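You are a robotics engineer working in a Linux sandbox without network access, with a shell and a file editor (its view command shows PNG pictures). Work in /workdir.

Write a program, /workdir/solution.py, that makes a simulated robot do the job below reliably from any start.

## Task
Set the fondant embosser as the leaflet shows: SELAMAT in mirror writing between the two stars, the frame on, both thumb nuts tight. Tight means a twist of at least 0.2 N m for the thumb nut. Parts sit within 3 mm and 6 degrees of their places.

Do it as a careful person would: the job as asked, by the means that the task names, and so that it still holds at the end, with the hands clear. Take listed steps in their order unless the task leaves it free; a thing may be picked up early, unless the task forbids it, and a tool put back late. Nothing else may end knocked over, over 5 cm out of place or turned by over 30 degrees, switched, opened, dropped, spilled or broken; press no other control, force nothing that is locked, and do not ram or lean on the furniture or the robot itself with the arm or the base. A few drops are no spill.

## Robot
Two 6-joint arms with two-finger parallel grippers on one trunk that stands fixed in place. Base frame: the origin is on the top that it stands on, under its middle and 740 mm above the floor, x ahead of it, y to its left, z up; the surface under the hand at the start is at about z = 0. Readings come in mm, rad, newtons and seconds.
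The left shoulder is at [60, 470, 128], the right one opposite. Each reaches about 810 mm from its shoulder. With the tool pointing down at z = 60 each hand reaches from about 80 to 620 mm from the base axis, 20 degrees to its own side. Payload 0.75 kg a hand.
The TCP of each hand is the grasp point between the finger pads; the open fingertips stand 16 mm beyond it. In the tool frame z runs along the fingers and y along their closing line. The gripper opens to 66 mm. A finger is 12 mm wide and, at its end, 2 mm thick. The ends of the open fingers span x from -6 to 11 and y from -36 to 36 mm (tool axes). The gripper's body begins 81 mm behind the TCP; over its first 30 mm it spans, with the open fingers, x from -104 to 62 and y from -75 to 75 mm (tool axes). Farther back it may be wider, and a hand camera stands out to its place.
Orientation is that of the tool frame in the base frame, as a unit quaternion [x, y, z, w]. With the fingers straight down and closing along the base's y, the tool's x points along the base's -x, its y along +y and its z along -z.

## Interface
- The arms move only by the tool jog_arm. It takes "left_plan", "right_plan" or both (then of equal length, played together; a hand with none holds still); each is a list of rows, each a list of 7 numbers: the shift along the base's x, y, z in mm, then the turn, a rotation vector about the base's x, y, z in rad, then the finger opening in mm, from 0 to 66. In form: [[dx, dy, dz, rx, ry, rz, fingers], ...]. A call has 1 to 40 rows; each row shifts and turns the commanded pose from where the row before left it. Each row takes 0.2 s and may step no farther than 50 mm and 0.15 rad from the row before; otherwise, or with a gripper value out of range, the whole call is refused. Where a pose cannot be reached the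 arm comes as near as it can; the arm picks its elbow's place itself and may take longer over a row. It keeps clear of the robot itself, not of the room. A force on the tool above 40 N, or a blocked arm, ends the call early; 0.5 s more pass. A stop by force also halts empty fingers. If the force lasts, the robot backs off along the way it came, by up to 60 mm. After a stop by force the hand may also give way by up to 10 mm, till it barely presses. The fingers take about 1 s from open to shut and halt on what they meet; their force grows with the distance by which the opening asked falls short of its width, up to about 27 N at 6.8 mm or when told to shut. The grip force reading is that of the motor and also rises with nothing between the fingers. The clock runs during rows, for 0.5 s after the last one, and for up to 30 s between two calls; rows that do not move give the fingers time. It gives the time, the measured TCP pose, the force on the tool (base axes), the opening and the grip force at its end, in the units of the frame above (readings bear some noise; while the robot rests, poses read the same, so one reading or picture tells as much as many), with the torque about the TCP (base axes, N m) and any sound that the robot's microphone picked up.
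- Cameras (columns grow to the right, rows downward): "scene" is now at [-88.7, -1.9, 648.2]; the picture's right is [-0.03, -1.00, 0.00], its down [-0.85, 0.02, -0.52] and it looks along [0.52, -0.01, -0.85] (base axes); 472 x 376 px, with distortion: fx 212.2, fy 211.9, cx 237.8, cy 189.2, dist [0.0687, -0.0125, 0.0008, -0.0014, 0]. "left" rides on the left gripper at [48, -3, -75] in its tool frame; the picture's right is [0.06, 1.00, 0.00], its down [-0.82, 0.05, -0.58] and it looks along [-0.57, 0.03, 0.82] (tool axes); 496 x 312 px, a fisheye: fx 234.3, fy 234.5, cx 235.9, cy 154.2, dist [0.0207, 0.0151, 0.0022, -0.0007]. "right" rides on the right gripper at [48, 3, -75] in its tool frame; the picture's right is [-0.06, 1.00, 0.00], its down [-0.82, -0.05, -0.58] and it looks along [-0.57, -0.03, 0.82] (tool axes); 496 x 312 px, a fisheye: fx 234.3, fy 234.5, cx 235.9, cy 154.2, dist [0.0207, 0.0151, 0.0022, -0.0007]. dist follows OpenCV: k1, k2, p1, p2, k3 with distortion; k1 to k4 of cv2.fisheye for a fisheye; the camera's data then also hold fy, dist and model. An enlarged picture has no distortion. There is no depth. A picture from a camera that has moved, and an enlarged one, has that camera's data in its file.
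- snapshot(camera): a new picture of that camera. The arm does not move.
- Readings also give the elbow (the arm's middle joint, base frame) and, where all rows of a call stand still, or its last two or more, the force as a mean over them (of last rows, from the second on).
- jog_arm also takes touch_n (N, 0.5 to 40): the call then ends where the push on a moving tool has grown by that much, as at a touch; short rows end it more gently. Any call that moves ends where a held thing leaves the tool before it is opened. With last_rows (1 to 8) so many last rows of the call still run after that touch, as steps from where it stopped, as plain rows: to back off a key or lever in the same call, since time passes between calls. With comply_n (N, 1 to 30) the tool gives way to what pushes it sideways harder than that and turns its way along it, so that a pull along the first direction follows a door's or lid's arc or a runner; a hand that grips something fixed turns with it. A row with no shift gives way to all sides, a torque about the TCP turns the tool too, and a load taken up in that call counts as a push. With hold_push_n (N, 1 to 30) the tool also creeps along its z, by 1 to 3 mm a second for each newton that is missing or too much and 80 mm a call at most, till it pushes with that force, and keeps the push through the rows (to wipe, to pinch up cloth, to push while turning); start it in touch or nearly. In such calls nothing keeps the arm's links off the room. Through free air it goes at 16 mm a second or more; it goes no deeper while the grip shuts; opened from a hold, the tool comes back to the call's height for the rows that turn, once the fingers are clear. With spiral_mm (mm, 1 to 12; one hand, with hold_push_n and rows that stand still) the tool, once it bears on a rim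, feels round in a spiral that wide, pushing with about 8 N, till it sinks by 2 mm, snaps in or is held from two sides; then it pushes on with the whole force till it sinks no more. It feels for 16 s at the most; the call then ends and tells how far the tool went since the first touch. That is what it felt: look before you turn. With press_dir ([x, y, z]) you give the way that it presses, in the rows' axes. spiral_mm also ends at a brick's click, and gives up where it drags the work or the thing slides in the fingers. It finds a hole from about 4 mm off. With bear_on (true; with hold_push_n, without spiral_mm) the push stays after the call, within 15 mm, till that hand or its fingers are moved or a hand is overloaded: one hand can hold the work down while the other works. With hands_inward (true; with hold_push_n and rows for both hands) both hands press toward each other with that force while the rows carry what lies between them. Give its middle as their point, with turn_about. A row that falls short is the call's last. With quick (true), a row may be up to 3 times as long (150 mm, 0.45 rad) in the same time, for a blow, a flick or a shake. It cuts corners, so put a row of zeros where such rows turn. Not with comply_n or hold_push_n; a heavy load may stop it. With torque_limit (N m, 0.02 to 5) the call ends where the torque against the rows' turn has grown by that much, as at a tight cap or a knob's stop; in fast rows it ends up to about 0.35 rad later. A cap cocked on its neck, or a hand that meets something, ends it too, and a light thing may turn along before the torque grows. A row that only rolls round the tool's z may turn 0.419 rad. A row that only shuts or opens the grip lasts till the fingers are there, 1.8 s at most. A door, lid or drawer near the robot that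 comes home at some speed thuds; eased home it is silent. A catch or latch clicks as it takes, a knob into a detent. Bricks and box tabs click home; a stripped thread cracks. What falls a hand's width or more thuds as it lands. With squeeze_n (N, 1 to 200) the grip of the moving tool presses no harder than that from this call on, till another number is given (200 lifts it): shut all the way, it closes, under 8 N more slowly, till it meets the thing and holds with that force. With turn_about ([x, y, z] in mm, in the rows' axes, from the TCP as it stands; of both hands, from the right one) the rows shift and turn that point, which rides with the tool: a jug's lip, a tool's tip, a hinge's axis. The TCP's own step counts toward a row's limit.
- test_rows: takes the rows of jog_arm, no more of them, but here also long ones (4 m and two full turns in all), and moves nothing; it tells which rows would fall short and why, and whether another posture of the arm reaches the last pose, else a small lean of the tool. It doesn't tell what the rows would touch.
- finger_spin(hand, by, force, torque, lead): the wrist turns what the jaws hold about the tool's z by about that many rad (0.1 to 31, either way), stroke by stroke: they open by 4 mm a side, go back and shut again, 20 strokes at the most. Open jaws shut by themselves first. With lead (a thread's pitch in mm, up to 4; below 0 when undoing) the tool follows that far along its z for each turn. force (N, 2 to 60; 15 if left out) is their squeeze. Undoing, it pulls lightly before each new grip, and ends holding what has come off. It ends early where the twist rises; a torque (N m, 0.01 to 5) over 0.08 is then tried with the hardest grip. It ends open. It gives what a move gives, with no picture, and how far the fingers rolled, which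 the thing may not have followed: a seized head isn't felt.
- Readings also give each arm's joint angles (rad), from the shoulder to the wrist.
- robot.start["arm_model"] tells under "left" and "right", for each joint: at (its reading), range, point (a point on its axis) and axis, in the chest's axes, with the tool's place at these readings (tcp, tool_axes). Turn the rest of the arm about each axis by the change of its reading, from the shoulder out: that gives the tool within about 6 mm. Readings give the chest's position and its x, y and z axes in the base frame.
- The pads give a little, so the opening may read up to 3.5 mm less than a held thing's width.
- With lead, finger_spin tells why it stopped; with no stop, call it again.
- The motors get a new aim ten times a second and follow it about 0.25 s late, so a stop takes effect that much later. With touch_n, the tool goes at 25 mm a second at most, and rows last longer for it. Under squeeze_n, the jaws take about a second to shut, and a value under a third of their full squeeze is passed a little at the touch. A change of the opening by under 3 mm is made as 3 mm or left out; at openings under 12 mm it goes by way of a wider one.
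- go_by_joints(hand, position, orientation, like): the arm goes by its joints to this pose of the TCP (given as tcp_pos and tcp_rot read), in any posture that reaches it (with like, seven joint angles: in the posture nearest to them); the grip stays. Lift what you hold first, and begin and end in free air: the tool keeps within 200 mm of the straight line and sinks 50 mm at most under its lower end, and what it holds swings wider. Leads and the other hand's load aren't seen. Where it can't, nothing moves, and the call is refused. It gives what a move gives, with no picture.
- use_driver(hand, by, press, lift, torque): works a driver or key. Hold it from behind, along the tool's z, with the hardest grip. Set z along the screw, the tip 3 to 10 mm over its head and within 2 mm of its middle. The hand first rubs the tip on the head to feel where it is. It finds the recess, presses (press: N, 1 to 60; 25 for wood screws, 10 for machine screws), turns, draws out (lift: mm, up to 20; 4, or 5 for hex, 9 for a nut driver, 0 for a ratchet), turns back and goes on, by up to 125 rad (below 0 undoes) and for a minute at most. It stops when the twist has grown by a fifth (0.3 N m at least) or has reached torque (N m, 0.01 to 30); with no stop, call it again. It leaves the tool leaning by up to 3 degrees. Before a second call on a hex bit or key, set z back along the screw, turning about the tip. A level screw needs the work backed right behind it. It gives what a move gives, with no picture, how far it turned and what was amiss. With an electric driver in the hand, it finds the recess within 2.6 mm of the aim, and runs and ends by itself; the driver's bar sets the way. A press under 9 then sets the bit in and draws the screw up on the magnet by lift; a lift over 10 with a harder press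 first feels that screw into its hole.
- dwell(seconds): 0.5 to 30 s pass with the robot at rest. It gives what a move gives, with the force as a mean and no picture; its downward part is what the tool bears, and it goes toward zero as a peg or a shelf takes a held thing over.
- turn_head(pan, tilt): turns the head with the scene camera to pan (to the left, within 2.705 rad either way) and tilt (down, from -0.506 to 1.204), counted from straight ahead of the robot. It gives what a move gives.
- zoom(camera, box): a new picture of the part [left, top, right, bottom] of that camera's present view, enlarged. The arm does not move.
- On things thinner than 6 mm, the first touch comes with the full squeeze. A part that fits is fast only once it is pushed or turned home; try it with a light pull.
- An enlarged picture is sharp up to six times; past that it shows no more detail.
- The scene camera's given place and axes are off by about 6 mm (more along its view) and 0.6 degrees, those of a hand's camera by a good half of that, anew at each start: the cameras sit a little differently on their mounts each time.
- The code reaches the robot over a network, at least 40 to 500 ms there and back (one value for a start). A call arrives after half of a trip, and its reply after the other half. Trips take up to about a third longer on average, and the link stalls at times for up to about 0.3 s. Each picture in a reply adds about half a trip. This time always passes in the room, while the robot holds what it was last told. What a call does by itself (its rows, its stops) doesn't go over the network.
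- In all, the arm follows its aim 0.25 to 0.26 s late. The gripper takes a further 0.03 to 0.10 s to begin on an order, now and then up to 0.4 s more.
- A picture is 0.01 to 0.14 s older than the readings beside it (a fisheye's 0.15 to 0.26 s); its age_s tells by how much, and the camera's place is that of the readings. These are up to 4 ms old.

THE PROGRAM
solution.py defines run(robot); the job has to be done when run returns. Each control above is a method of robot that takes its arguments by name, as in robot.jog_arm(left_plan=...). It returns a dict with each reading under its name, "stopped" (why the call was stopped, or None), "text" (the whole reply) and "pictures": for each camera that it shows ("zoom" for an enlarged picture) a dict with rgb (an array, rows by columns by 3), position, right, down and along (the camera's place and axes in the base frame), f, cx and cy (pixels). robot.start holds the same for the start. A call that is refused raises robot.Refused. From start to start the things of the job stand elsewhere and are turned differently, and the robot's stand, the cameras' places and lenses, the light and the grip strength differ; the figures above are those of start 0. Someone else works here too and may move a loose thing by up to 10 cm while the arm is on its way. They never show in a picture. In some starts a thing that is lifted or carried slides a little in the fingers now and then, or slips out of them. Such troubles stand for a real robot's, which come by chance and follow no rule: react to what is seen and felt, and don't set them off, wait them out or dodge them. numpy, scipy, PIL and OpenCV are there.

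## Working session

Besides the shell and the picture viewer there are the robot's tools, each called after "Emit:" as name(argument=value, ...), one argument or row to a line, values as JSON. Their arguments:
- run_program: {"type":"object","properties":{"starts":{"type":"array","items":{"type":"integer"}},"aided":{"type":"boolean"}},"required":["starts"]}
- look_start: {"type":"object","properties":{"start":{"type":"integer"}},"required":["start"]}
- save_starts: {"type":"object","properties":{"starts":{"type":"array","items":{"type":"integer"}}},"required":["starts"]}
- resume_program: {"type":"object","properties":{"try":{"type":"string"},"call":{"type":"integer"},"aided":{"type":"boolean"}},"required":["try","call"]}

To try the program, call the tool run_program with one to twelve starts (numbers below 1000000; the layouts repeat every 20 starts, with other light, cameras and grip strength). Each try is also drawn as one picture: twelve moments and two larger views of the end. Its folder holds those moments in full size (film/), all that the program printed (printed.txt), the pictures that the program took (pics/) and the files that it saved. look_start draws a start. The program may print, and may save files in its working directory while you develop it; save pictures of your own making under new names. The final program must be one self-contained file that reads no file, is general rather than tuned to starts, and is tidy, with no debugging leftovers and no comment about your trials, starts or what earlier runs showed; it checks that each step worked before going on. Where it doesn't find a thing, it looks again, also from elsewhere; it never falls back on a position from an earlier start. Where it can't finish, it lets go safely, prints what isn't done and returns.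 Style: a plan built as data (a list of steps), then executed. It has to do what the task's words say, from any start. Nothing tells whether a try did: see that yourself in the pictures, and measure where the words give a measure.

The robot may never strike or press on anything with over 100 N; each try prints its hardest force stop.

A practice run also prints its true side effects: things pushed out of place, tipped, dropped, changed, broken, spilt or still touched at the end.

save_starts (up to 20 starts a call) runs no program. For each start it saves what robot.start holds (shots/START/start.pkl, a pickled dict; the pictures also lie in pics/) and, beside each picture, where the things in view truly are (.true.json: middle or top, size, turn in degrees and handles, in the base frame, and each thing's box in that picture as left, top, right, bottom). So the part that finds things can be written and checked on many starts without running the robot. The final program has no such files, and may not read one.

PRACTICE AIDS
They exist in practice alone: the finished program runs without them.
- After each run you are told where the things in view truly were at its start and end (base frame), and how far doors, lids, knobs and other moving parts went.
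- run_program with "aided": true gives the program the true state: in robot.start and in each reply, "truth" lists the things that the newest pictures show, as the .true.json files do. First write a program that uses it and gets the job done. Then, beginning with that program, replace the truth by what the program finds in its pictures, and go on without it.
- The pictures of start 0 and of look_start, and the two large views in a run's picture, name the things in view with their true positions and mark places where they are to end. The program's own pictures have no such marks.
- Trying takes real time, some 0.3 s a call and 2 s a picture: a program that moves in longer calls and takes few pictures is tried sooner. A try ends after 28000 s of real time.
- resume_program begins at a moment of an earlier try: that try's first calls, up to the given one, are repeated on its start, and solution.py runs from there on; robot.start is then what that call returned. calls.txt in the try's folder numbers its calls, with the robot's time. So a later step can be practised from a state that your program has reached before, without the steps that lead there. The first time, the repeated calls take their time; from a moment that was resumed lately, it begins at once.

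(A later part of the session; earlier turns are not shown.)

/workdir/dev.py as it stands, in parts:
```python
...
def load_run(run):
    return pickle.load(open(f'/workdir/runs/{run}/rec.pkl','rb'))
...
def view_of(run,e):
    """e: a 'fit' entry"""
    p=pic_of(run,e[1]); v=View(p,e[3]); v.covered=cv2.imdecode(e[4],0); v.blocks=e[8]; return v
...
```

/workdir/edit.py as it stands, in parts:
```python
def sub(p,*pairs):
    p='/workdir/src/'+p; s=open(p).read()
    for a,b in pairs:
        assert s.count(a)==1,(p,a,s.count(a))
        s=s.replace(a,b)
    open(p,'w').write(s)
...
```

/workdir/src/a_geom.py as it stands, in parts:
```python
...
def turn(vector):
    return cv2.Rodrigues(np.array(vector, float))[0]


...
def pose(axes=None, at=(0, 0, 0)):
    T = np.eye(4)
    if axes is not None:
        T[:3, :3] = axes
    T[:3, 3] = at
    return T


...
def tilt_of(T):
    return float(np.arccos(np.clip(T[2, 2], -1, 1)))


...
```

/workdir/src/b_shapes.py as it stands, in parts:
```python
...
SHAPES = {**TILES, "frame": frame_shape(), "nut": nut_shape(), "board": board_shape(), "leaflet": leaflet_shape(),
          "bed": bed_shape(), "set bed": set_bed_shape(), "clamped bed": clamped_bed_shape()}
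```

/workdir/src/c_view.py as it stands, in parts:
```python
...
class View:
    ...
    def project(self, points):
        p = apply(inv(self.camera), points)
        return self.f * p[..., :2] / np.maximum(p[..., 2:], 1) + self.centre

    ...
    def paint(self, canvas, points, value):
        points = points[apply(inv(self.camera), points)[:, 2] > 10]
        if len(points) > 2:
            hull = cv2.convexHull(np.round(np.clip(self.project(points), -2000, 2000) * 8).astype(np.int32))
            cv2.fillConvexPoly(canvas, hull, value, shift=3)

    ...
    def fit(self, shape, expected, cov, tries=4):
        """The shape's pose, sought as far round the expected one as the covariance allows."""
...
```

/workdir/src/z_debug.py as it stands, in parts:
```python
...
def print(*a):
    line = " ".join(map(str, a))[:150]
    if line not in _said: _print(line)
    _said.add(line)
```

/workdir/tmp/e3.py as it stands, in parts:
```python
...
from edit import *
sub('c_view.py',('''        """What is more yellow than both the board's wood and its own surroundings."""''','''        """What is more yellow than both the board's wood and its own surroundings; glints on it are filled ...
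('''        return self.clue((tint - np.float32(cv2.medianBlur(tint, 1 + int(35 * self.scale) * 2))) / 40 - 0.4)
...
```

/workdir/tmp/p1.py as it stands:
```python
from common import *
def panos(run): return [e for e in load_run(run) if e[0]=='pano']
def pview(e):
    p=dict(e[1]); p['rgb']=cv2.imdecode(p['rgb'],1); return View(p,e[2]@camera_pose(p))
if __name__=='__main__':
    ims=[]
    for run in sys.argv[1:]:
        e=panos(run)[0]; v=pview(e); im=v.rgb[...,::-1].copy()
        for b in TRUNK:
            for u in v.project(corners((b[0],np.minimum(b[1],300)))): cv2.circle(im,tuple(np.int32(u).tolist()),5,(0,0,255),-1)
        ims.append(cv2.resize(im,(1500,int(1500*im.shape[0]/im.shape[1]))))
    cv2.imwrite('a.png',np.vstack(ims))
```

```bash
cd /workdir && cat src/g_job.py src/z_debug.py
```

```text
# ---------------------------------------------------------------- the job

HANDS_FREE, FIRST_LOOK = ("free_hands", "both hands"), ("survey", "the parts")
PLAN = [
    HANDS_FREE,
    FIRST_LOOK,
    ("calibrate", "left"),
    ("calibrate", "right"),
    *[("seat", seat) for seat in TILE_SEATS],
    ("survey", "the row of tiles"),
    ("seat", FRAME_SEAT),
    *[(verb, seat) for seat in NUT_SEATS for verb in ("seat", "tighten")],
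    ("survey", "the finished embosser"),
]
PATIENCE = 24
STROKE_END, TWIST_WANTED, TWIST_ENOUGH = 2.7, 0.35, 0.255


def name_of(step):
    return f"{step[0]} {getattr(step[1], 'name', step[1])}"


class Job:
    def __init__(self, robot):
        self.robot, self.arms = robot, {side: Arm(robot, side) for side in ("left", "right")}
        self.world = World()
        self.surveyor = Surveyor(robot, self.world)
        self.out, self.finished, self.effort = list(self.arms.values()), set(), collections.Counter()
        self.load = self.grip = self.spare = None
        self.misses, self.twists = 0, collections.Counter()

    def open_steps(self):
        """A part counts as seated only for as long as it is seen to be."""
        return [step for step in PLAN if (self.world.at_seat(step[1]) is None if step[0] == "seat"
                                          else name_of(step) not in self.finished)]

    def next_step(self):
        """The first open step, till patience with it runs out. Only a nut that won't tighten holds nothing up."""
        for step in self.open_steps():
            if self.effort[name_of(step)] < PATIENCE:
                return step
            if step[0] != "tighten":
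                break
        return None

    def do(self, step):
        """After a step that fails, the hands are freed and everything is found anew."""
        name = name_of(step)
        note("STEP", name, SPY[0].n, SPY[0].time)  # DBG
        try:
            getattr(self, step[0])(step[1])
            self.finished.add(name)
            self.effort[name] = self.effort[name] + 1 if step[0] == "seat" else 0
        except (Trouble, self.robot.Refused, ValueError, LookupError, cv2.error) as trouble:
            print(f"{name}: {trouble}")
            note("TROUBLE", trouble, "" if isinstance(trouble, Trouble) else __import__("traceback").format_exc())  # DBG
            for arm in self.out:
                arm.mishaps.append(arm.tool_at(arm.aim))
            self.effort[name] += 3
            self.finished -= {name_of(HANDS_FREE), name_of(FIRST_LOOK)}

    # the steps of the plan

    def free_hands(self, _):
        """Sets down whatever is still held, and parks the arms."""
        for arm in self.out:
            if self.load is not None and arm.opening == 0 and arm.width > 12:
                self.set_aside(arm)
        self.load = None
        self.park()

    def survey(self, _):
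        self.park()
        self.surveyor.survey()

    def calibrate(self, side):
        """Shows the hand's camera its own fingertips, and the bed from three sides."""
        arm, way = self.arms[side], 1 if side == "left" else -1
        self.park(but=arm)
        arm.opening, found = 38.0, False
        for x, y, z, yaw in ((0, 120, 190, -way), (-60, 90, 140, 0), (0, 70, 110, way), (-20, 150, 120, -way)):
            arm.goto(self.world.bed @ flat(x, way * y, z, yaw * np.pi / 2) @ pose(DOWN))
            view = arm.look()
            if not found:
                found, view = arm.find_fingertips(view), None
            if found:
                self.see_bed(arm, view or arm.look())
        if not found:
            raise Trouble("the camera doesn't show the fingertips")

    def seat(self, seat):
        """Takes the part one leg nearer to its seat. A part that is in the way or can't be read is stood up first."""
        world = self.world
        thing, goal = world.next_part(seat), world.bed @ seat.pose
        if thing is None:
            return self.look_round(goal[:3, 3])
        if thing.doubt is not SURE and world.over_bed(*thing.pose[:2, 3]):
            return self.inspect(thing)
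        if world.clamped(thing):
            raise Trouble("the part is clamped out of its place")
        leg = first_leg(world, self.arms.values(), thing, goal if thing.kind == seat.kind else None)
        if leg is None and thing.doubt is not SURE:
            return self.inspect(thing)
        if leg is None:
            raise Trouble("no hand can bring the part")
        note("leg", thing.kind, leg.arm.side, leg.last, thing.pose[:3, 3], "tilt", np.degrees(tilt_of(thing.pose)), leg.end[:3, 3], "lean", np.degrees(np.arccos(-leg.grasp.pose[2, 2])), leg.grasp.width)  # DBG
        if not self.pick(leg.arm, thing, leg.grasp):
            return
        if not leg.last:
            return self.put_down(leg.arm, leg.end)
        self.finished.discard(name_of(("tighten", seat)))
        self.twists[seat.name] = 0
        self.insert(leg.arm, seat, inv(world.bed) @ leg.end)
        self.let_go(leg.arm)
        self.see_on_bed(leg.arm, thing, spread(1.5, 3, 0.02, 0.02))
        note("  SEATED", offset_from(goal, thing))  # DBG

    def tighten(self, seat):
        """Runs the nut down, pulls it tight, and sees that it bears on the frame.

        The twist that the wrist feels includes some 0.04 N m of its own friction. Where the fingers slip first, each
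        new grip takes the nut a little farther, so less is asked from pull to pull.
        """
        nut = self.world.at_seat(seat)
        arm = self.nearest_arm(nut)
        if norm(arm.tool[:3, 3] - nut.pose[:3, 3]) > 30 and not self.inspect(nut):
            raise Trouble("the nut is gone")
        if self.twists[seat.name] < TWIST_ENOUGH and any(self.run_down(arm, nut) for _ in range(12)):
            for wanted in np.linspace(TWIST_WANTED, TWIST_ENOUGH, 7):
                self.twists[seat.name] = max(self.twists[seat.name], self.pull_tight(arm, nut))
                if self.twists[seat.name] > wanted:
                    break
        if not self.inspect(nut) or offset_from(self.world.bed @ seat.pose, nut)[2] > 2.5:
            self.twists[seat.name] = 0
        note("  NUT END", offset_from(self.world.bed @ seat.pose, nut))  # DBG
        if self.twists[seat.name] < TWIST_ENOUGH:
            raise Trouble("the nut is not tight on the frame")

    # looking with a hand

    def look_round(self, near):
        """Seeks what is lacking with the hands' cameras, looking across the table, first near this place."""
        stands = [(arm, np.array([x, np.sign(arm.pivots[0][1]) * 190, 170]), way)
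                  for arm in self.arms.values() for x in (240, 400) for way in (-1, 1)]
        before = len(self.world.things)
        for arm, at, way in sorted(stands, key=lambda stand: norm(stand[1] + 130 * stand[2] * Y - near)):
            self.park(but=arm)
            self.travel(arm, flat(*at, way * np.pi / 2) @ pose(DOWN), 66)
            view = arm.look().behind([], arm.fingers())
            record("handview", SPY[0].n, view.camera, cv2.imencode(".png", view.covered)[1], self.world.board, self.world.bed, self.world.leaflet, [(t.kind, t.pose) for t in self.world.things], SPY[0].truth)  # DBG
            self.surveyor.take_in_wood(view)
            self.surveyor.search(view, 1.1)
            if len(self.world.things) > before:
                return
        raise Trouble("the part is nowhere to be seen")

    def first_sight(self, arm, thing):
        """Makes sure of a thing from above it. If it is gone, the scene camera and the hands seek it by turns."""
        at, view = thing.pose[:3, 3], self.look_at(arm, thing)
        try:
            self.see(arm, thing, thing.doubt + arm.doubt(at), view)
        except Trouble:
            self.world.things.remove(thing)
            self.misses += 1
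            if self.misses % 2 or thing.kind == "frame":
                raise
            self.look_round(at)
            return False
        if thing.kind in TILES:
            reading, clear = view.behind([], arm.fingers()).read_glyph(thing.pose, SURE)
            note("  read", reading.kind, clear)  # DBG
            if clear and (reading.kind != thing.kind or norm(offset_from(reading.pose, thing)[3:]) > 1):
                self.world.rename(thing, reading.kind)
                thing.pose = reading.pose
                self.see(arm, thing, SURE, view)
        return True

    def inspect(self, thing):
        """Takes a close look at how a part lies; tells whether it is there."""
        arm, at = self.nearest_arm(thing), thing.pose[:3, 3]
        self.park(but=arm)
        inward = -np.sign(arm.pivots[0][1]) * np.pi / 2
        self.travel(arm, flat(*at[:2], CLEAR_HEIGHT + 5, yaw_of(self.world.bed) + inward) @ pose(DOWN), 50)
        if not self.first_sight(arm, thing):
            return False
        if self.world.over_bed(*thing.pose[:2, 3]):
            self.see_on_bed(arm, thing, SURE)
        thing.doubt = SURE
        return True

    def see_bed(self, arm, view):
        """The bed's pose as this hand has it; the sight also mends what is known of the arm's fault."""
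        bed, (shape, parts) = self.world.bed, self.world.bed_now()
        view = view.behind(self.world.blocks(*parts), arm.fingers())
        fit = view.fit(shape, bed, arm.doubt(bed[:3, 3]), 2 if arm.sights else 10)
        note("  bed", SPY[0].n, fit.share, step_between(arm.tool, bed @ inv(fit.pose) @ arm.tool))  # DBG
        if fit.share < (0.5 if len(arm.sights) > 3 else 0.6):
            raise Trouble("the bed is not where it was")
        seen = inv(arm.tool) @ fit.pose
        arm.learn(fit, bed)
        if len(arm.sights) > 3:
            self.world.move_bed(arm.tool @ seen)
        return arm.tool @ seen

    def look_at(self, arm, thing):
        return arm.look(apply(thing.pose, corners(np.add(thing.shape.bounds, [[-20], [20]]))))

    def see(self, arm, thing, cov, view=None):
        """Mends the thing's pose from a picture of the hand's camera."""
        view = view or self.look_at(arm, thing)
        fit = view.behind(self.world.covers(thing), arm.fingers()).fit(thing.shape, thing.pose, cov)
        note("  see", thing.kind, SPY[0].n, fit.share, step_between(thing.pose, fit.pose))  # DBG
        if fit.share < 0.58:
            raise Trouble("the part is not where it was")
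        thing.pose = fit.pose

    def see_on_bed(self, arm, thing, cov):
        """Measures the thing against the bed, both in one picture, and gives its pose as this hand has it."""
        view = arm.look()
        self.see(arm, thing, cov, view)
        from_hand = inv(arm.tool) @ thing.pose
        bed = self.see_bed(arm, view)
        thing.pose = self.world.bed @ inv(bed) @ arm.tool @ from_hand
        return arm.tool @ from_hand

    def see_load(self, arm):
        """Measures how the load sits in the fingers, and gives the picture."""
        view = arm.look()
        self.load.pose = arm.tool @ self.grip
        self.see(arm, self.load, spread(2.5, 2.5, 0.04, 0.02), view)
        self.grip = inv(arm.tool) @ self.load.pose
        return view

    # moving

    def nearest_arm(self, thing):
        return min(self.arms.values(), key=lambda arm: norm(arm.pivots[0] - thing.pose[:3, 3]))

    def park(self, but=None):
        for arm in self.out:
            if arm is not but:
                self.travel(arm, flat(300, np.sign(arm.pivots[0][1]) * 390, 300) @ pose(DOWN), 66)
        self.out = [but] if but else []

    def travel(self, arm, end, opening=None):
        """Goes up, across and down to the pose. The fingers change only up there, and the hand turns only away from
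        the leaflet and the trunk."""
        if arm.tool[2, 3] < CLEAR_HEIGHT - 10:
            arm.goto(moved(arm.tool, 20 * way_out(arm.tool)), aloft(arm.tool))
        if opening is not None:
            arm.opening = float(opening)
        high = [arm.tool, end if end[2, 3] >= CLEAR_HEIGHT else aloft(end)]
        farthest = 340 if self.load is not None and self.load.kind == "frame" else 420
        inner = [moved(T, (np.clip(T[0, 3], 200, farthest) - T[0, 3],)) for T in high]
        stops = high[:1]
        for T in (*inner, high[1], end):
            if T is end or norm(step_between(stops[-1], T)) > 3 and arm.joints_for(T) is not None:
                stops.append(T)
        arm.goto(*stops[1:])

    def pick(self, arm, thing, grasp):
        """Looks at the thing from above and from close by, then grips it, unless it lies otherwise than planned."""
        self.park(but=arm)
        planned, kind, was_sure = thing.pose, thing.kind, thing.doubt is SURE
        self.travel(arm, aloft(planned @ grasp.pose), grasp.width + SPARE_OPENING)
        if not self.first_sight(arm, thing):
            return False
        thing.doubt, change = SURE, step_between(planned, thing.pose)
        if norm(change[3:]) > 0.15 or norm(change[:3]) > 7 and not was_sure or thing.kind != kind:
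            return False
        tool = thing.pose @ grasp.pose
        arm.goto(moved(tool, 26 * way_out(tool)), stride=25)
        self.see(arm, thing, SURE)
        tool = thing.pose @ grasp.pose
        arm.settle(moved(tool, 22 * way_out(tool)), np.eye(4), (1.2, 3, 0.025, 0.025), tries=3)
        arm.goto(moved(tool, 1.5 * way_out(tool)), stride=10)
        arm.settle(tool, np.eye(4), (1.3, 1.0, 0.02, 0.03), tries=6)
        self.spare = arm.opening
        arm.grip(0)
        note("  width", arm.width)  # DBG
        if not -4.5 < arm.width - grasp.width < 2:
            arm.grip(self.spare)
            raise Trouble("the fingers missed the part")
        self.load, self.grip, self.misses = thing, inv(arm.tool) @ thing.pose, 0
        self.grip[1, 3] = inv(grasp.pose)[1, 3]
        return True

    def let_go(self, arm):
        self.load.pose = arm.tool @ self.grip
        arm.grip(self.spare)
        self.load = None

    def put_down(self, arm, end):
        thing = self.load
        self.travel(arm, raised(end, 18) @ inv(self.grip))
        self.see_load(arm)
        arm.goto(raised(end, 4) @ inv(self.grip), stride=10)
        arm.settle(end, self.grip, (2.5, 1.5, 0.03, 0.06), above=3, tries=3)
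        arm.lower((arm.tool @ self.grip)[2, 3] - end[2, 3] + 2)
        self.let_go(arm)
        thing.pose = self.world.fallen(thing)
        arm.goto(moved(arm.tool, 20 * way_out(arm.tool)), aloft(arm.tool), stride=25)
        self.see(arm, thing, spread(3, 1.5, 0.01, 0.05))

    def set_aside(self, arm):
        """Lowers the load, as it hangs, onto a free place, or failing that onto what lies below, and lets go."""
        T = arm.tool @ self.grip
        lowest = np.r_[T[:2, 3], apply(T, corners(self.load.shape.bounds))[:, 2].min()]
        ends = [moved(arm.tool, spot + 10 * Z - lowest) for spot in self.world.free_spots(self.load, [arm])]
        ends = [end for end in ends if arm.joints_for(end) is not None]
        if ends and not self.effort[name_of(HANDS_FREE)]:
            self.travel(arm, ends[-1])
            arm.lower(12)
        else:
            arm.touch_down()
        self.let_go(arm)

    def insert(self, arm, seat, place):
        """Lines the load up with its seat, both seen in one picture, and lowers it lightly till it is home.
        Lower down the load is partly hidden, so there it is always sought from how it was held higher up."""
        foot, plain_grip = corners(self.load.shape.bounds)[::2], self.grip
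        self.travel(arm, raised(self.world.bed @ place, seat.rim + seat.hover) @ inv(self.grip))
        for _ in range(14):
            self.grip = plain_grip
            goal = self.see_bed(arm, self.see_load(arm)) @ place
            held = arm.tool @ self.grip
            height, highest = held[2, 3] - goal[2, 3], apply(inv(goal) @ held, foot)[:, 2].max()
            note("  OFF", step_between(goal, held), highest)  # DBG
            if height < seat.home:
                return
            if height > seat.rim + 10:
                plain_grip = self.grip
                arm.goto(raised(goal, seat.rim + 5) @ inv(self.grip), stride=10)
            elif highest > seat.rim - 0.5:
                if height < seat.rim + 2:
                    arm.lower(height - seat.rim - 4)
                arm.settle(raised(goal, seat.rim), self.grip, seat.slack, above=4, tries=6)
                arm.lower((arm.tool @ self.grip)[2, 3] - goal[2, 3] - seat.rim + 5)
            elif highest > max(14, height + 4):
                arm.goto(raised(goal, 19) @ inv(self.grip), stride=5, free=False)
            elif height > 12:
                arm.wiggle_to(raised(goal, 8) @ inv(self.grip))
            elif height > 5:
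                arm.goto(raised(goal, -1) @ inv(self.grip), stride=5, free=False)
            else:
                arm.lower(height + 2)
        raise Trouble("the part doesn't go home")

    # turning a nut

    def take_nut(self, arm, nut, angle, aside):
        """Rolls the open hand to this angle, and shuts it on the nut with the wrist's axis so far aside of it."""
        arm.opening = 39.0
        arm.relax()
        arm.roll(angle)
        self.see(arm, nut, spread(2, 2, 0.01, 0.001), arm.look())
        grasp = pose(DOWN, (aside, 0, NUT_TOP + 1))
        tool = flat(*nut.pose[:3, 3], yaw_of(arm.tool @ inv(grasp))) @ grasp
        note("  NUT", nut.pose[:3, 3], step_between(arm.tool, tool))  # DBG
        if norm(arm.tool[:3, 3] - tool[:3, 3]) > 8:
            arm.goto(raised(tool, 2), stride=10)
        arm.settle(tool, np.eye(4), (0.8, 1.2, 0.025, 0.05), tries=5)
        arm.grip(0)

    def run_down(self, arm, nut):
        """One stroke, as far as the wrist goes; tells whether the nut came to a stop."""
        self.take_nut(arm, nut, -STROKE_END, 0)
        arm.lower(1)
        stopped = arm.roll(STROKE_END, 40, torque_limit=0.15)
        arm.grip(39)
        return stopped

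    def pull_tight(self, arm, nut):
        """A short turn with the middle of the pads, which grips best; gives the twist that it reached."""
        self.take_nut(arm, nut, np.clip(arm.rolled - 0.15, -STROKE_END, STROKE_END - 0.4), 3.3)
        twist = arm.twist_home(TWIST_WANTED)
        arm.grip(39)
        return twist


def run(robot):
    job = Job(robot)
    while step := job.next_step():
        job.do(step)
    job.do(HANDS_FREE)
    undone = [name_of(step) for step in job.open_steps()]
    print(f"Not done: {'; '.join(undone)}" if undone else "The embosser is set.")
import pickle, time
np.set_printoptions(precision=2, suppress=True, linewidth=170)
REC, NOTES = [], open("notes.txt", "w")
def note(*a):
    _print(*[np.round(x, 2) if isinstance(x, float) else np.r_[x[:3], np.degrees(x[3:])] if isinstance(x, np.ndarray) and x.shape == (6,) else x for x in a], file=NOTES, flush=True)
def record(*a):
    REC.append(copy.deepcopy(a))
def dump():
    pickle.dump(REC, open("rec.pkl", "wb"))
class Spy:
    def __init__(s, r): s.r = r; s.start = r.start; s.Refused = r.Refused; s.n = 0; s.pics = 0; s.truth = s.first_truth = r.start.get("truth"); s.time = 0
    def patch(s):
        s.start = dict(s.start); s.start["pictures"] = dict(s.start.get("pictures") or {})
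        for c in ("left", "right", "scene"):
            if c not in s.start["pictures"]: s.start["pictures"][c] = s.snapshot(camera=c)["pictures"][c]
        if STATIC: s.first_truth = STATIC
    def __getattr__(s, name):
        def call(**kw):
            if s.n > MAXCALLS: raise TooLong()
            r = getattr(s.r, name)(**kw); s.n += 1; s.time = r.get("time", s.time)
            if r.get("pictures"): s.pics += 1
            if r.get("truth"): s.truth = r["truth"]
            if r.get("stopped"): note("STOPPED", s.n, name, r["stopped"])
            if name not in ("jog_arm", "zoom", "test_rows"): note("CALL", s.n, name, kw, r["text"][:600].split("time")[0])
            record("call", s.n, name, kw, {k: v for k, v in r.items() if k != "pictures"})
            return r
        return call
_fit = View.fit
def _spied(self, shape, expected, cov, tries=4):
    f = _fit(self, shape, expected, cov, tries)
    name = next((k for k, v in SHAPES.items() if v is shape), "other")
    record("fit", SPY[0].n, name, self.camera, cv2.imencode(".png", self.covered)[1], expected, cov, tuple(f), self.blocks)
    return f
View.fit = _spied
SPY = []
MAXCALLS = 1400
class TooLong(Exception): pass
_run = run
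def run(robot):
    SPY.append(Spy(robot)); t = time.process_time(); SPY[0].patch()
    try:
        _run(SPY[0])
    except TooLong:
        print("TOO LONG")
    finally:
        dump(); print("calls", SPY[0].n, "pictures", SPY[0].pics, "cpu", round(time.process_time() - t))
_print, _said = print, set()
def print(*a):
    line = " ".join(map(str, a))[:150]
    if line not in _said: _print(line)
    _said.add(line)
```

```bash
cd /workdir && tail -20 src/d_arm.py; head -20 src/e_world.py; cat build.py smoke.py edit.py
```

```text
        reply = self.order("jog_arm", **{f"{self.side}_plan": plan}, **limits)
        note("  roll", self.rolled, self.tool[:3, 3], self.width, reply[f"{self.side}_finger_force"], self.twist, [(t["centre"], t["yaw"]) for t in reply.get("truth", []) if "nut" in t["name"] and norm(t["centre"] - self.tool[:3, 3]) < 50])  # DBG
        if reply["stopped"] and "torque" not in reply["stopped"]:
            raise Trouble(f"the {self.side} arm stopped: {reply['stopped']}")
        return bool(reply["stopped"])

    def twist_home(self, wanted):
        """Rolls on in small steps till the twist has grown to what is wanted or the fingers slip; gives the twist."""
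        twist, peak, stalls, width = 0, 0, 0, self.width
        for _ in range(14):
            self.roll(self.rolled + 0.04, 2, rest=4)
            steady, twist = (twist + self.twist) / 2, self.twist
            peak, stalls = max(peak, steady), stalls + 1 if peak > max(steady, 0.6 * wanted) else 0
            if peak > wanted or stalls > 2 or self.width < width - 0.9:
                break
        return peak

    def grip(self, opening):
        self.opening = float(opening)
        self.send([], rest=3)
# ---------------------------------------------------------------- what stands where

BOARD = ((-150, -420, 0), (150, 420, BOARD_TOP))
FRAME_REST = ((66, -124, BOARD_TOP), (134, 124, BOARD_TOP + 10))
RESTS = [((66, y - 5, BOARD_TOP), (134, y + 5, BOARD_TOP + 10)) for y in (-118, 118)]
LEAFLET = ((0, -218, 0), (100, 218, 285))
TABLE = ((-2000, -2000, -50), (2000, 2000, 0))
TRUNK = [((-90, -30, 0), (30, 30, 700)), ((-60, -60, 0), (60, 60, 12))]

SURE = spread(1.5, 1.5, 0.015, 0.02)

# A seat's pose is in the bed's axes. Above it lie the rim on which a part lands if it misses, the height from which
# it is lined up, and the height at which it may be let go. The slack is how well it has to be lined up.
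Seat = collections.namedtuple("Seat", "name kind pose rim hover home slack")
TILE_SEATS = [Seat(f"the {glyph} in pocket {k + 1}", glyph, flat(0, (4 - k) * PITCH, POCKET_FLOOR),
                   PLATE_TOP - POCKET_FLOOR, 27, 2.2, (0.4, 1.5, 0.02, 0.01)) for k, glyph in enumerate(ROW)]
FRAME_SEAT = Seat("the frame", "frame", flat(0, 0, FRAME_LEVEL), STUD_TOP - FRAME_LEVEL, 14, 4,
                  (0.5, 1.5, 0.008, 0.003))
NUT_SEATS = [Seat(f"the {side} thumb nut", "nut", flat(0, y, NUT_LEVEL), STUD_TOP - NUT_LEVEL, 14, 12,
                  (0.5, 1.5, 0.015, 0.1)) for side, y in (("left", STUD_Y), ("right", -STUD_Y))]
import glob,sys
# python3 build.py dev|final [extra files replacing the job]
mode=sys.argv[1]; extra=sys.argv[2:]
parts=[f for f in sorted(glob.glob('/workdir/src/[a-y]_*.py'))]+extra
if mode=='dev': parts.append('/workdir/src/z_debug.py')
s='\n\n\n'.join(open(f).read().strip('\n') for f in parts)+'\n'
import os,json
if mode=='dev': s+='STATIC = %r\n'%(json.load(open('/workdir/shots/%s/pics/000_scene.true.json'%os.environ['S']))['things'][-3:] if 'S' in os.environ else None)
if mode=='final': s=''.join(l for l in s.splitlines(True) if not l.rstrip().endswith('# DBG'))
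open('/workdir/solution.py','w').write(s); compile(s,'solution.py','exec'); print(len(s.splitlines()),'lines')
import runpy,pickle,os,ast,builtins,symtable
src=open('/workdir/solution.py').read()
os.chdir('/tmp')
g=runpy.run_path('/workdir/solution.py')
def walk(t):
    for s in t.get_symbols():
        if t.get_name()!='top' and s.is_global() and s.is_referenced() and s.get_name() not in g and not hasattr(builtins,s.get_name()): print('UNDEFINED',s.get_name(),t.get_name())
    for c in t.get_children(): walk(c)
walk(symtable.symtable(src,'s','exec'))
class Stop(BaseException): pass
class R:
    start=pickle.load(open('/workdir/shots/0/start.pkl','rb'))
    class Refused(Exception): pass
    def __getattr__(s,n): raise Stop(n)
try: g['run'](R())
except Stop as e: print('smoke ok',e)
def sub(p,*pairs):
    p='/workdir/src/'+p; s=open(p).read()
    for a,b in pairs:
        assert s.count(a)==1,(p,a,s.count(a))
        s=s.replace(a,b)
    open(p,'w').write(s)
def between(p,a,b,new):
    p='/workdir/src/'+p; s=open(p).read(); i=s.index(a); j=s.index(b,i) if b else len(s)
    open(p,'w').write(s[:i]+new+s[j:])
```

```bash
cd /workdir && cat tmp/common.py; echo ------; cat tmp/n1.py; echo ------; cat tmp/s6.py; echo -----; cat tmp/s4.py; cat dev.py; ls runs | tail -30
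```

```text
import sys; sys.path.insert(0,'/workdir')
from dev import *
import dev
def note(*a): print(*[np.round(x, 2) if isinstance(x, float) else np.r_[x[:3], np.degrees(x[3:])] if isinstance(x, np.ndarray) and x.shape == (6,) else x for x in a])
dev.note=note; dev.record=lambda *a:None
RUNS=['029_start2','030_start2']+['031_start%d'%s for s in (23,25,26,27,30,37)]
def pano(run):
    d=pickle.load(open(f'/workdir/runs/{run}/pano.pkl','rb')); p=d['pano']
    k=1300/p['f']; p={**p,'rgb':cv2.resize(p['rgb'],None,fx=k,fy=k),'f':1300,'cx':(p['cx']+.5)*k-.5,'cy':(p['cy']+.5)*k-.5}
    return View(p,camera_pose(p)),d
def kind_of(n): return {'star tile':'*','clamp frame':'frame','thumb nut':'nut'}.get(n,n[7].upper() if n.startswith('letter') else None)
def compare(w,truth,bedtruth):
    off=w.bed[:2,3]-bedtruth['centre'][:2]; out=[]
    for t in truth:
        k=kind_of(t['name'])
        if not k: continue
        mid=lambda x: apply(x.pose,np.mean(x.shape.bounds,0))-np.r_[off,0]
        x=min(w.things,key=lambda x:norm(mid(x)-t['centre']))
        e=mid(x)-t['centre']; dy=np.degrees(wrap(yaw_of(x.pose)-np.radians(t['yaw']+90)))
        if k in('S','*','frame'): dy=(dy+90)%180-90
        if k=='nut' or t['tilt']>60: dy=0
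        dt=np.degrees(tilt_of(x.pose))-t['tilt']
        bad=x.kind!=k or norm(e)>4 or abs(dy)>4 or abs(dt)>5
        if bad: out.append(f"{k}->{x.kind} e={e} dyaw={dy:.0f} tilt={t['tilt']}{dt:+.0f}")
    print('  COMPARE',len(w.things),'things;',out)
------
from common import *
def mk(rc=7.3,rb=3.15,rch=4.2,base=True,h=8,barrel=True):
    nut = Shape(2.5)
    nut.bounds = ((-13.5, -13.5, 0), (13.5, 13.5, NUT_TOP))
    nut.ring(0, NUT_TOP, 13.1, 1, 1, 48); nut.ring(0, NUT_TOP, 3.15, 1, -1, 24); nut.ring(0, h, 13.1, -1, 1, 48)
    nut.barrel(0, h, NUT_TOP, 13.3)
    nut.ring(0, 0, rc, -1, 1, 28)
    if rch: nut.ring(0, 0, rch, -1, -1, 24)
    n=len(nut.edges)
    if base:
        nut.ring(0,h,rc,0,1,28); nut.edges[n:,6:9]=nut.edges[n:,9:12]
    if barrel: nut.barrel(0,0,h,rc)
    nut.boxes = [((-x, -y, h), (x, y, NUT_TOP)) for x, y in ((9.2, 9.2), (12, 5), (5, 12))]+[((-x,-y,0),(x,y,h)) for x,y in ((5,5),(6.5,2.7),(2.7,6.5))]
    return nut
FLIP=pose(turn(np.pi*X),(0,0,28))
if __name__=='__main__':
  run='040_start36'; R=load_run(run)
  F=[e for e in R if e[0]=='fit' and e[2]=='nut' and e[1]>700 and e[3][2,3]<400]
  V=[(view_of(run,e),e[7][0]@FLIP) for e in F]
  cov=spread(1.5,2,0.02,0.02)
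  def sc(**k):
    s=mk(**k); r=[v.refine(s,T,T,cov).share for v,T in V]; print(k,round(np.mean(r),3),np.round(r,2))
  for rc in (6.7,7,7.3,7.6): sc(rc=rc)
  for rch in (3.15,3.6,3.9,4.2,4.5): sc(rc=7,rch=rch)
  for h in (7,7.5,8.5): sc(rc=7,rch=4,h=h)
  sc(rc=7,rch=4,base=False); sc(rc=7,rch=4,barrel=False)
------
from p1 import *
import dev
def nt(*a):
    if 'nut' in a[:2]: note(*a)
dev.note=nt
def replay(run,k):
    e=panos(run)[k]; v=pview(e); w=World(); S=Surveyor(None,w); w.board,w.bed=e[3],e[4]
    w.things=[Thing(kind,T,SURE if sure else 4*SURE) for kind,T,sure in e[5]]
    S.read_scene(v); return w,e,v
if __name__=='__main__':
  a=sys.argv[1:]
  for run,k in zip(a[::2],a[1::2]):
    w,e,v=replay(run,int(k))
    print(run,k,[(apply(t.pose,10*Z).round().tolist(),round(np.degrees(tilt_of(t.pose)))) for t in w.things if t.kind=='nut'],'TRUE',[(t['centre'],t['tilt']) for t in e[6] if 'nut' in t['name']])
-----
from common import *
run=sys.argv[1]; ns=list(map(int,sys.argv[2:]))
R=load_run(run); ims=[]
for n in ns:
    F=[e for e in R if e[0]=='fit' and e[1]==n]
    v=view_of(run,F[-1]); k=1.5
    im=cv2.resize(v.rgb[...,::-1],None,fx=k,fy=k,interpolation=cv2.INTER_CUBIC)
    for e,col in zip(F,[(0,255,0),(0,0,255),(255,0,0)]):
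        if e[2] in SHAPES:
            for u in view_of(run,e).edges_of(SHAPES[e[2]],e[7][0])[0]: cv2.circle(im,(int(round(((u[0]+.5)*k-.5)*16)),int(round(((u[1]+.5)*k-.5)*16))),20,col,-1,cv2.LINE_AA,4)
    cv2.putText(im,str(n)+' '+' '.join('%s %.2f'%(e[2],e[7][1]) for e in F),(5,20),0,0.6,(255,255,0),2); ims.append(cv2.resize(im,(744,744)))
while len(ims)%2: ims.append(0*ims[0])
cv2.imwrite('a.png',np.vstack([np.hstack(ims[k:k+2]) for k in range(0,len(ims),2)]))
import glob,pickle,json,time,sys
for f in sorted(glob.glob('/workdir/src/[a-y]_*.py')): exec(compile(open(f).read(),f,'exec'))
from mont import mont
np.set_printoptions(precision=2,suppress=True,linewidth=170)
def draw(v,shape,T,im=None,col=(0,255,0)):
    im=v.rgb[...,::-1].copy() if im is None else im
    for u in v.edges_of(shape,T)[0]: cv2.circle(im,(int(round(u[0]*16)),int(round(u[1]*16))),12,col,-1,cv2.LINE_AA,4)
    return im
import os
def load_run(run):
    return pickle.load(open(f'/workdir/runs/{run}/rec.pkl','rb'))
@functools.cache
def _pics(run):
    ns=[e[1] for e in load_run(run) if e[0]=='call' and e[2]=='zoom']
    fs=sorted(glob.glob(f'/workdir/runs/{run}/pics/*_zoom.png'),key=lambda f:int(os.path.basename(f).split('_')[0]))
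    return dict(zip(ns,fs))
def pic_of(run,n):
    f=_pics(run)[n]; p=json.load(open(f[:-4]+'.json')); p['rgb']=cv2.imread(f)[...,::-1].copy(); return p
def view_of(run,e):
    """e: a 'fit' entry"""
    p=pic_of(run,e[1]); v=View(p,e[3]); v.covered=cv2.imdecode(e[4],0); v.blocks=e[8]; return v
def big(v,items,box=None,k=3):
    im=cv2.resize(v.rgb[...,::-1],None,fx=k,fy=k,interpolation=cv2.INTER_CUBIC)
    for (shape,T,col) in items:
        for u in v.edges_of(shape,T)[0]: cv2.circle(im,(int(round(((u[0]+.5)*k-.5)*16)),int(round(((u[1]+.5)*k-.5)*16))),18,col,-1,cv2.LINE_AA,4)
    return im if box is None else im[box[1]*k:box[3]*k,box[0]*k:box[2]*k]
034_start6
035_start0
035_start10
035_start17
035_start5
035_start6
035_start7
036_start26
036_start28
036_start34
036_start37
037_start26
037_start28
037_start34
037_start37
038_start0
039_start0
039_start11
039_start12
039_start13
039_start15
039_start9
040_start21
040_start22
040_start24
040_start35
040_start36
040_start38
040_start39
040_start47
```

```bash
cd /workdir && python3 - <<'E'
from edit import *
sub('c_view.py',("np.clip(self.project(points), -2000, 2000)","np.clip(self.project(points), -8000, 8000)"))
E
cat > tmp/n5.py <<'E'
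from common import *
FLIP=pose(turn(np.pi*X),(0,0,28))
for run in sys.argv[1:]:
    R=load_run(run)
    F=[e for e in R if e[0]=='fit' and e[2]=='nut' and e[3][2,3]<400]
    last=None
    for e in F:
        big_cov=np.sqrt(e[6][3,3])>0.055
        if not big_cov: continue
        v=view_of(run,e)
        a=v.fit(SHAPES['nut'],e[5],e[6]); b=v.fit(SHAPES['nut'],e[5]@FLIP,e[6])
        print(run,e[1],'tilt',round(np.degrees(tilt_of(e[5]))),'as is %.2f flipped %.2f'%(a.share,b.share), np.round(a.pose[:3,3]),np.round(b.pose[:3,3]))
E
cd tmp && python3 n5.py 040_start21 040_start22 040_start24 040_start35 040_start36 040_start38 040_start39 040_start47 039_start0 039_start11 039_start12 039_start13 039_start15 039_start9
```

```text
040_start21 346 tilt 0 as is 0.74 flipped 0.55 [ 424. -254.   17.] [ 424. -254.   44.]
040_start21 488 tilt 0 as is 0.76 flipped 0.55 [ 423. -319.   17.] [ 423. -320.   44.]
040_start22 323 tilt 0 as is 0.75 flipped 0.48 [ 425. -197.   15.] [ 425. -197.   43.]
040_start22 482 tilt 1 as is 0.71 flipped 0.53 [ 428. -242.   15.] [ 428. -243.   44.]
040_start24 328 tilt 0 as is 0.76 flipped 0.57 [ 419. -231.   16.] [ 419. -230.   44.]
040_start24 491 tilt 0 as is 0.76 flipped 0.50 [ 425. -304.   16.] [ 425. -304.   44.]
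040_start35 406 tilt 0 as is 0.75 flipped 0.44 [ 423. -252.   15.] [ 423. -253.   43.]
040_start35 573 tilt 0 as is 0.69 flipped 0.40 [ 422. -318.   16.] [ 422. -317.   44.]
040_start36 475 tilt 0 as is 0.64 flipped 0.35 [ 425. -291.   15.] [ 425. -292.   43.]
040_start36 521 tilt 0 as is 0.73 flipped 0.49 [ 424. -356.   14.] [ 424. -355.   42.]
040_start36 673 tilt 90 as is 0.46 flipped 0.48 [159. 628.  17.] [154. 602.  15.]
040_start36 695 tilt 0 as is 0.48 flipped 0.48 [149. 609.   0.] [161. 610.  29.]
040_start36 705 tilt 0 as is 0.63 flipped 0.73 [234.  42.   8.] [235.  42.  36.]
040_start36 750 tilt 0 as is 0.54 flipped 0.68 [ 402. -297.    8.] [ 403. -297.   35.]
040_start36 773 tilt 0 as is 0.59 flipped 0.68 [ 403. -297.    7.] [ 403. -297.   35.]
040_start36 783 tilt 1 as is 0.56 flipped 0.68 [ 403. -297.    7.] [ 403. -297.   35.]
040_start36 805 tilt 1 as is 0.59 flipped 0.67 [ 403. -297.    7.] [ 403. -297.   34.]
040_start36 849 tilt 1 as is 0.52 flipped 0.62 [ 404. -300.    8.] [ 404. -300.   35.]
040_start36 872 tilt 1 as is 0.59 flipped 0.75 [ 403. -300.    7.] [ 403. -300.   35.]
040_start38 356 tilt 0 as is 0.69 flipped 0.39 [ 415. -246.   15.] [ 415. -246.   43.]
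040_start38 525 tilt 0 as is 0.75 flipped 0.43 [ 416. -311.   15.] [ 416. -311.   43.]
040_start39 369 tilt 0 as is 0.75 flipped 0.60 [ 433. -234.   16.] [ 433. -234.   44.]
040_start39 395 tilt 0 as is 0.65 flipped 0.51 [ 452. -295.   17.] [ 451. -295.   45.]
040_start39 588 tilt 0 as is 0.50 flipped 0.46 [161. 611.   1.] [161. 612.  28.]
040_start39 607 tilt 0 as is 0.48 flipped 0.52 [163. 607.   1.] [163. 607.  28.]
040_start39 645 tilt 0 as is 0.55 flipped 0.50 [170. 611.  -3.] [169. 606.  27.]
040_start39 664 tilt 0 as is 0.45 flipped 0.49 [163. 610.   1.] [161. 610.  28.]
040_start39 702 tilt 0 as is 0.50 flipped 0.47 [163. 613.   1.] [164. 608.  28.]
040_start39 721 tilt 1 as is 0.48 flipped 0.47 [161. 605.  -2.] [162. 605.  26.]
040_start39 759 tilt 0 as is 0.50 flipped 0.48 [161. 606.  -0.] [161. 603.  25.]
040_start39 778 tilt 0 as is 0.51 flipped 0.48 [157. 604.  -1.] [158. 606.  29.]
040_start47 409 tilt 0 as is 0.64 flipped 0.37 [ 430. -252.   17.] [ 430. -252.   44.]
040_start47 549 tilt 0 as is 0.75 flipped 0.43 [ 436. -324.   16.] [ 436. -325.   44.]
039_start0 357 tilt 0 as is 0.70 flipped 0.47 [ 429. -242.   15.] [ 428. -243.   43.]
039_start0 366 tilt 0 as is 0.75 flipped 0.55 [219.  -2.  33.] [218.  -3.  61.]
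039_start0 386 tilt 0 as is 0.78 flipped 0.58 [306. 104.  68.] [306. 104.  97.]
039_start0 388 tilt 0 as is 0.78 flipped 0.57 [307. 107.  60.] [307. 107.  88.]
039_start0 394 tilt 1 as is 0.79 flipped 0.57 [307. 105.  53.] [307. 105.  81.]
039_start0 396 tilt 0 as is 0.78 flipped 0.58 [308. 105.  48.] [308. 105.  75.]
039_start0 537 tilt 0 as is 0.73 flipped 0.42 [ 430. -308.   16.] [ 430. -308.   44.]
039_start0 545 tilt 1 as is 0.74 flipped 0.51 [ 309. -169.   65.] [ 309. -170.   93.]
039_start0 553 tilt 1 as is 0.75 flipped 0.49 [ 308. -171.   45.] [ 308. -171.   73.]
039_start11 336 tilt 0 as is 0.76 flipped 0.54 [ 432. -220.   14.] [ 432. -220.   42.]
039_start11 345 tilt 0 as is 0.78 flipped 0.58 [222.  -2.  32.] [221.  -1.  60.]
039_start11 362 tilt 0 as is 0.75 flipped 0.49 [308. 106.  69.] [306. 106.  97.]
039_start11 364 tilt 1 as is 0.74 flipped 0.46 [306. 109.  59.] [306. 109.  88.]
039_start11 372 tilt 1 as is 0.74 flipped 0.50 [306. 108.  50.] [306. 107.  78.]
039_start11 481 tilt 0 as is 0.65 flipped 0.37 [ 425. -306.   16.] [ 425. -307.   44.]
039_start11 493 tilt 1 as is 0.78 flipped 0.55 [ 308. -167.   61.] [ 307. -167.   89.]
039_start11 501 tilt 1 as is 0.78 flipped 0.54 [ 304. -168.   53.] [ 304. -168.   81.]
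039_start11 503 tilt 1 as is 0.80 flipped 0.59 [ 305. -167.   46.] [ 305. -167.   74.]
039_start12 409 tilt 0 as is 0.69 flipped 0.38 [ 426. -240.   17.] [ 425. -240.   45.]
039_start12 418 tilt 0 as is 0.78 flipped 0.53 [211.   0.  29.] [211.   0.  58.]
039_start12 437 tilt 0 as is 0.77 flipped 0.55 [307. 107.  68.] [307. 107.  96.]
039_start12 439 tilt 0 as is 0.77 flipped 0.53 [307. 108.  61.] [307. 109.  90.]
039_start12 443 tilt 1 as is 0.75 flipped 0.53 [305. 110.  54.] [305. 109.  82.]
039_start12 445 tilt 0 as is 0.78 flipped 0.56 [305. 109.  50.] [305. 109.  78.]
039_start12 694 tilt 0 as is 0.75 flipped 0.41 [ 426. -304.   16.] [ 426. -305.   44.]
039_start12 704 tilt 0 as is 0.76 flipped 0.52 [ 303. -167.   68.] [ 302. -166.   96.]
039_start12 706 tilt 0 as is 0.77 flipped 0.56 [ 304. -167.   60.] [ 305. -167.   88.]
039_start12 710 tilt 1 as is 0.77 flipped 0.56 [ 306. -168.   49.] [ 306. -168.   78.]
039_start13 357 tilt 0 as is 0.74 flipped 0.41 [ 424. -254.   15.] [ 424. -254.   43.]
039_start13 366 tilt 0 as is 0.74 flipped 0.51 [221.   0.  31.] [221.   0.  59.]
039_start13 385 tilt 0 as is 0.75 flipped 0.50 [307.  95.  69.] [307.  95.  97.]
039_start13 387 tilt 0 as is 0.76 flipped 0.52 [306.  96.  61.] [306.  96.  88.]
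039_start13 392 tilt 1 as is 0.75 flipped 0.50 [306.  97.  54.] [305.  96.  82.]
039_start13 394 tilt 0 as is 0.78 flipped 0.53 [305.  96.  47.] [305.  97.  75.]
039_start13 530 tilt 0 as is 0.72 flipped 0.38 [ 439. -307.   15.] [ 439. -308.   43.]
039_start13 543 tilt 1 as is 0.79 flipped 0.55 [ 307. -179.   64.] [ 307. -179.   92.]
039_start13 551 tilt 1 as is 0.78 flipped 0.52 [ 304. -181.   50.] [ 305. -181.   78.]
039_start9 527 tilt 0 as is 0.73 flipped 0.54 [ 409. -257.   16.] [ 409. -257.   43.]
039_start9 537 tilt 0 as is 0.74 flipped 0.53 [220.  -1.  32.] [220.  -1.  59.]
039_start9 554 tilt 0 as is 0.75 flipped 0.52 [307.  97.  67.] [306.  98.  95.]
039_start9 556 tilt 0 as is 0.76 flipped 0.50 [308.  99.  61.] [307.  99.  90.]
039_start9 560 tilt 0 as is 0.76 flipped 0.52 [307.  99.  53.] [308.  99.  82.]
039_start9 562 tilt 0 as is 0.75 flipped 0.48 [308.  99.  46.] [308.  99.  74.]
039_start9 668 tilt 0 as is 0.76 flipped 0.44 [ 425. -326.   16.] [ 425. -326.   44.]
039_start9 680 tilt 1 as is 0.76 flipped 0.52 [ 307. -176.   63.] [ 307. -177.   91.]
039_start9 688 tilt 1 as is 0.76 flipped 0.54 [ 307. -179.   50.] [ 307. -178.   79.]
```

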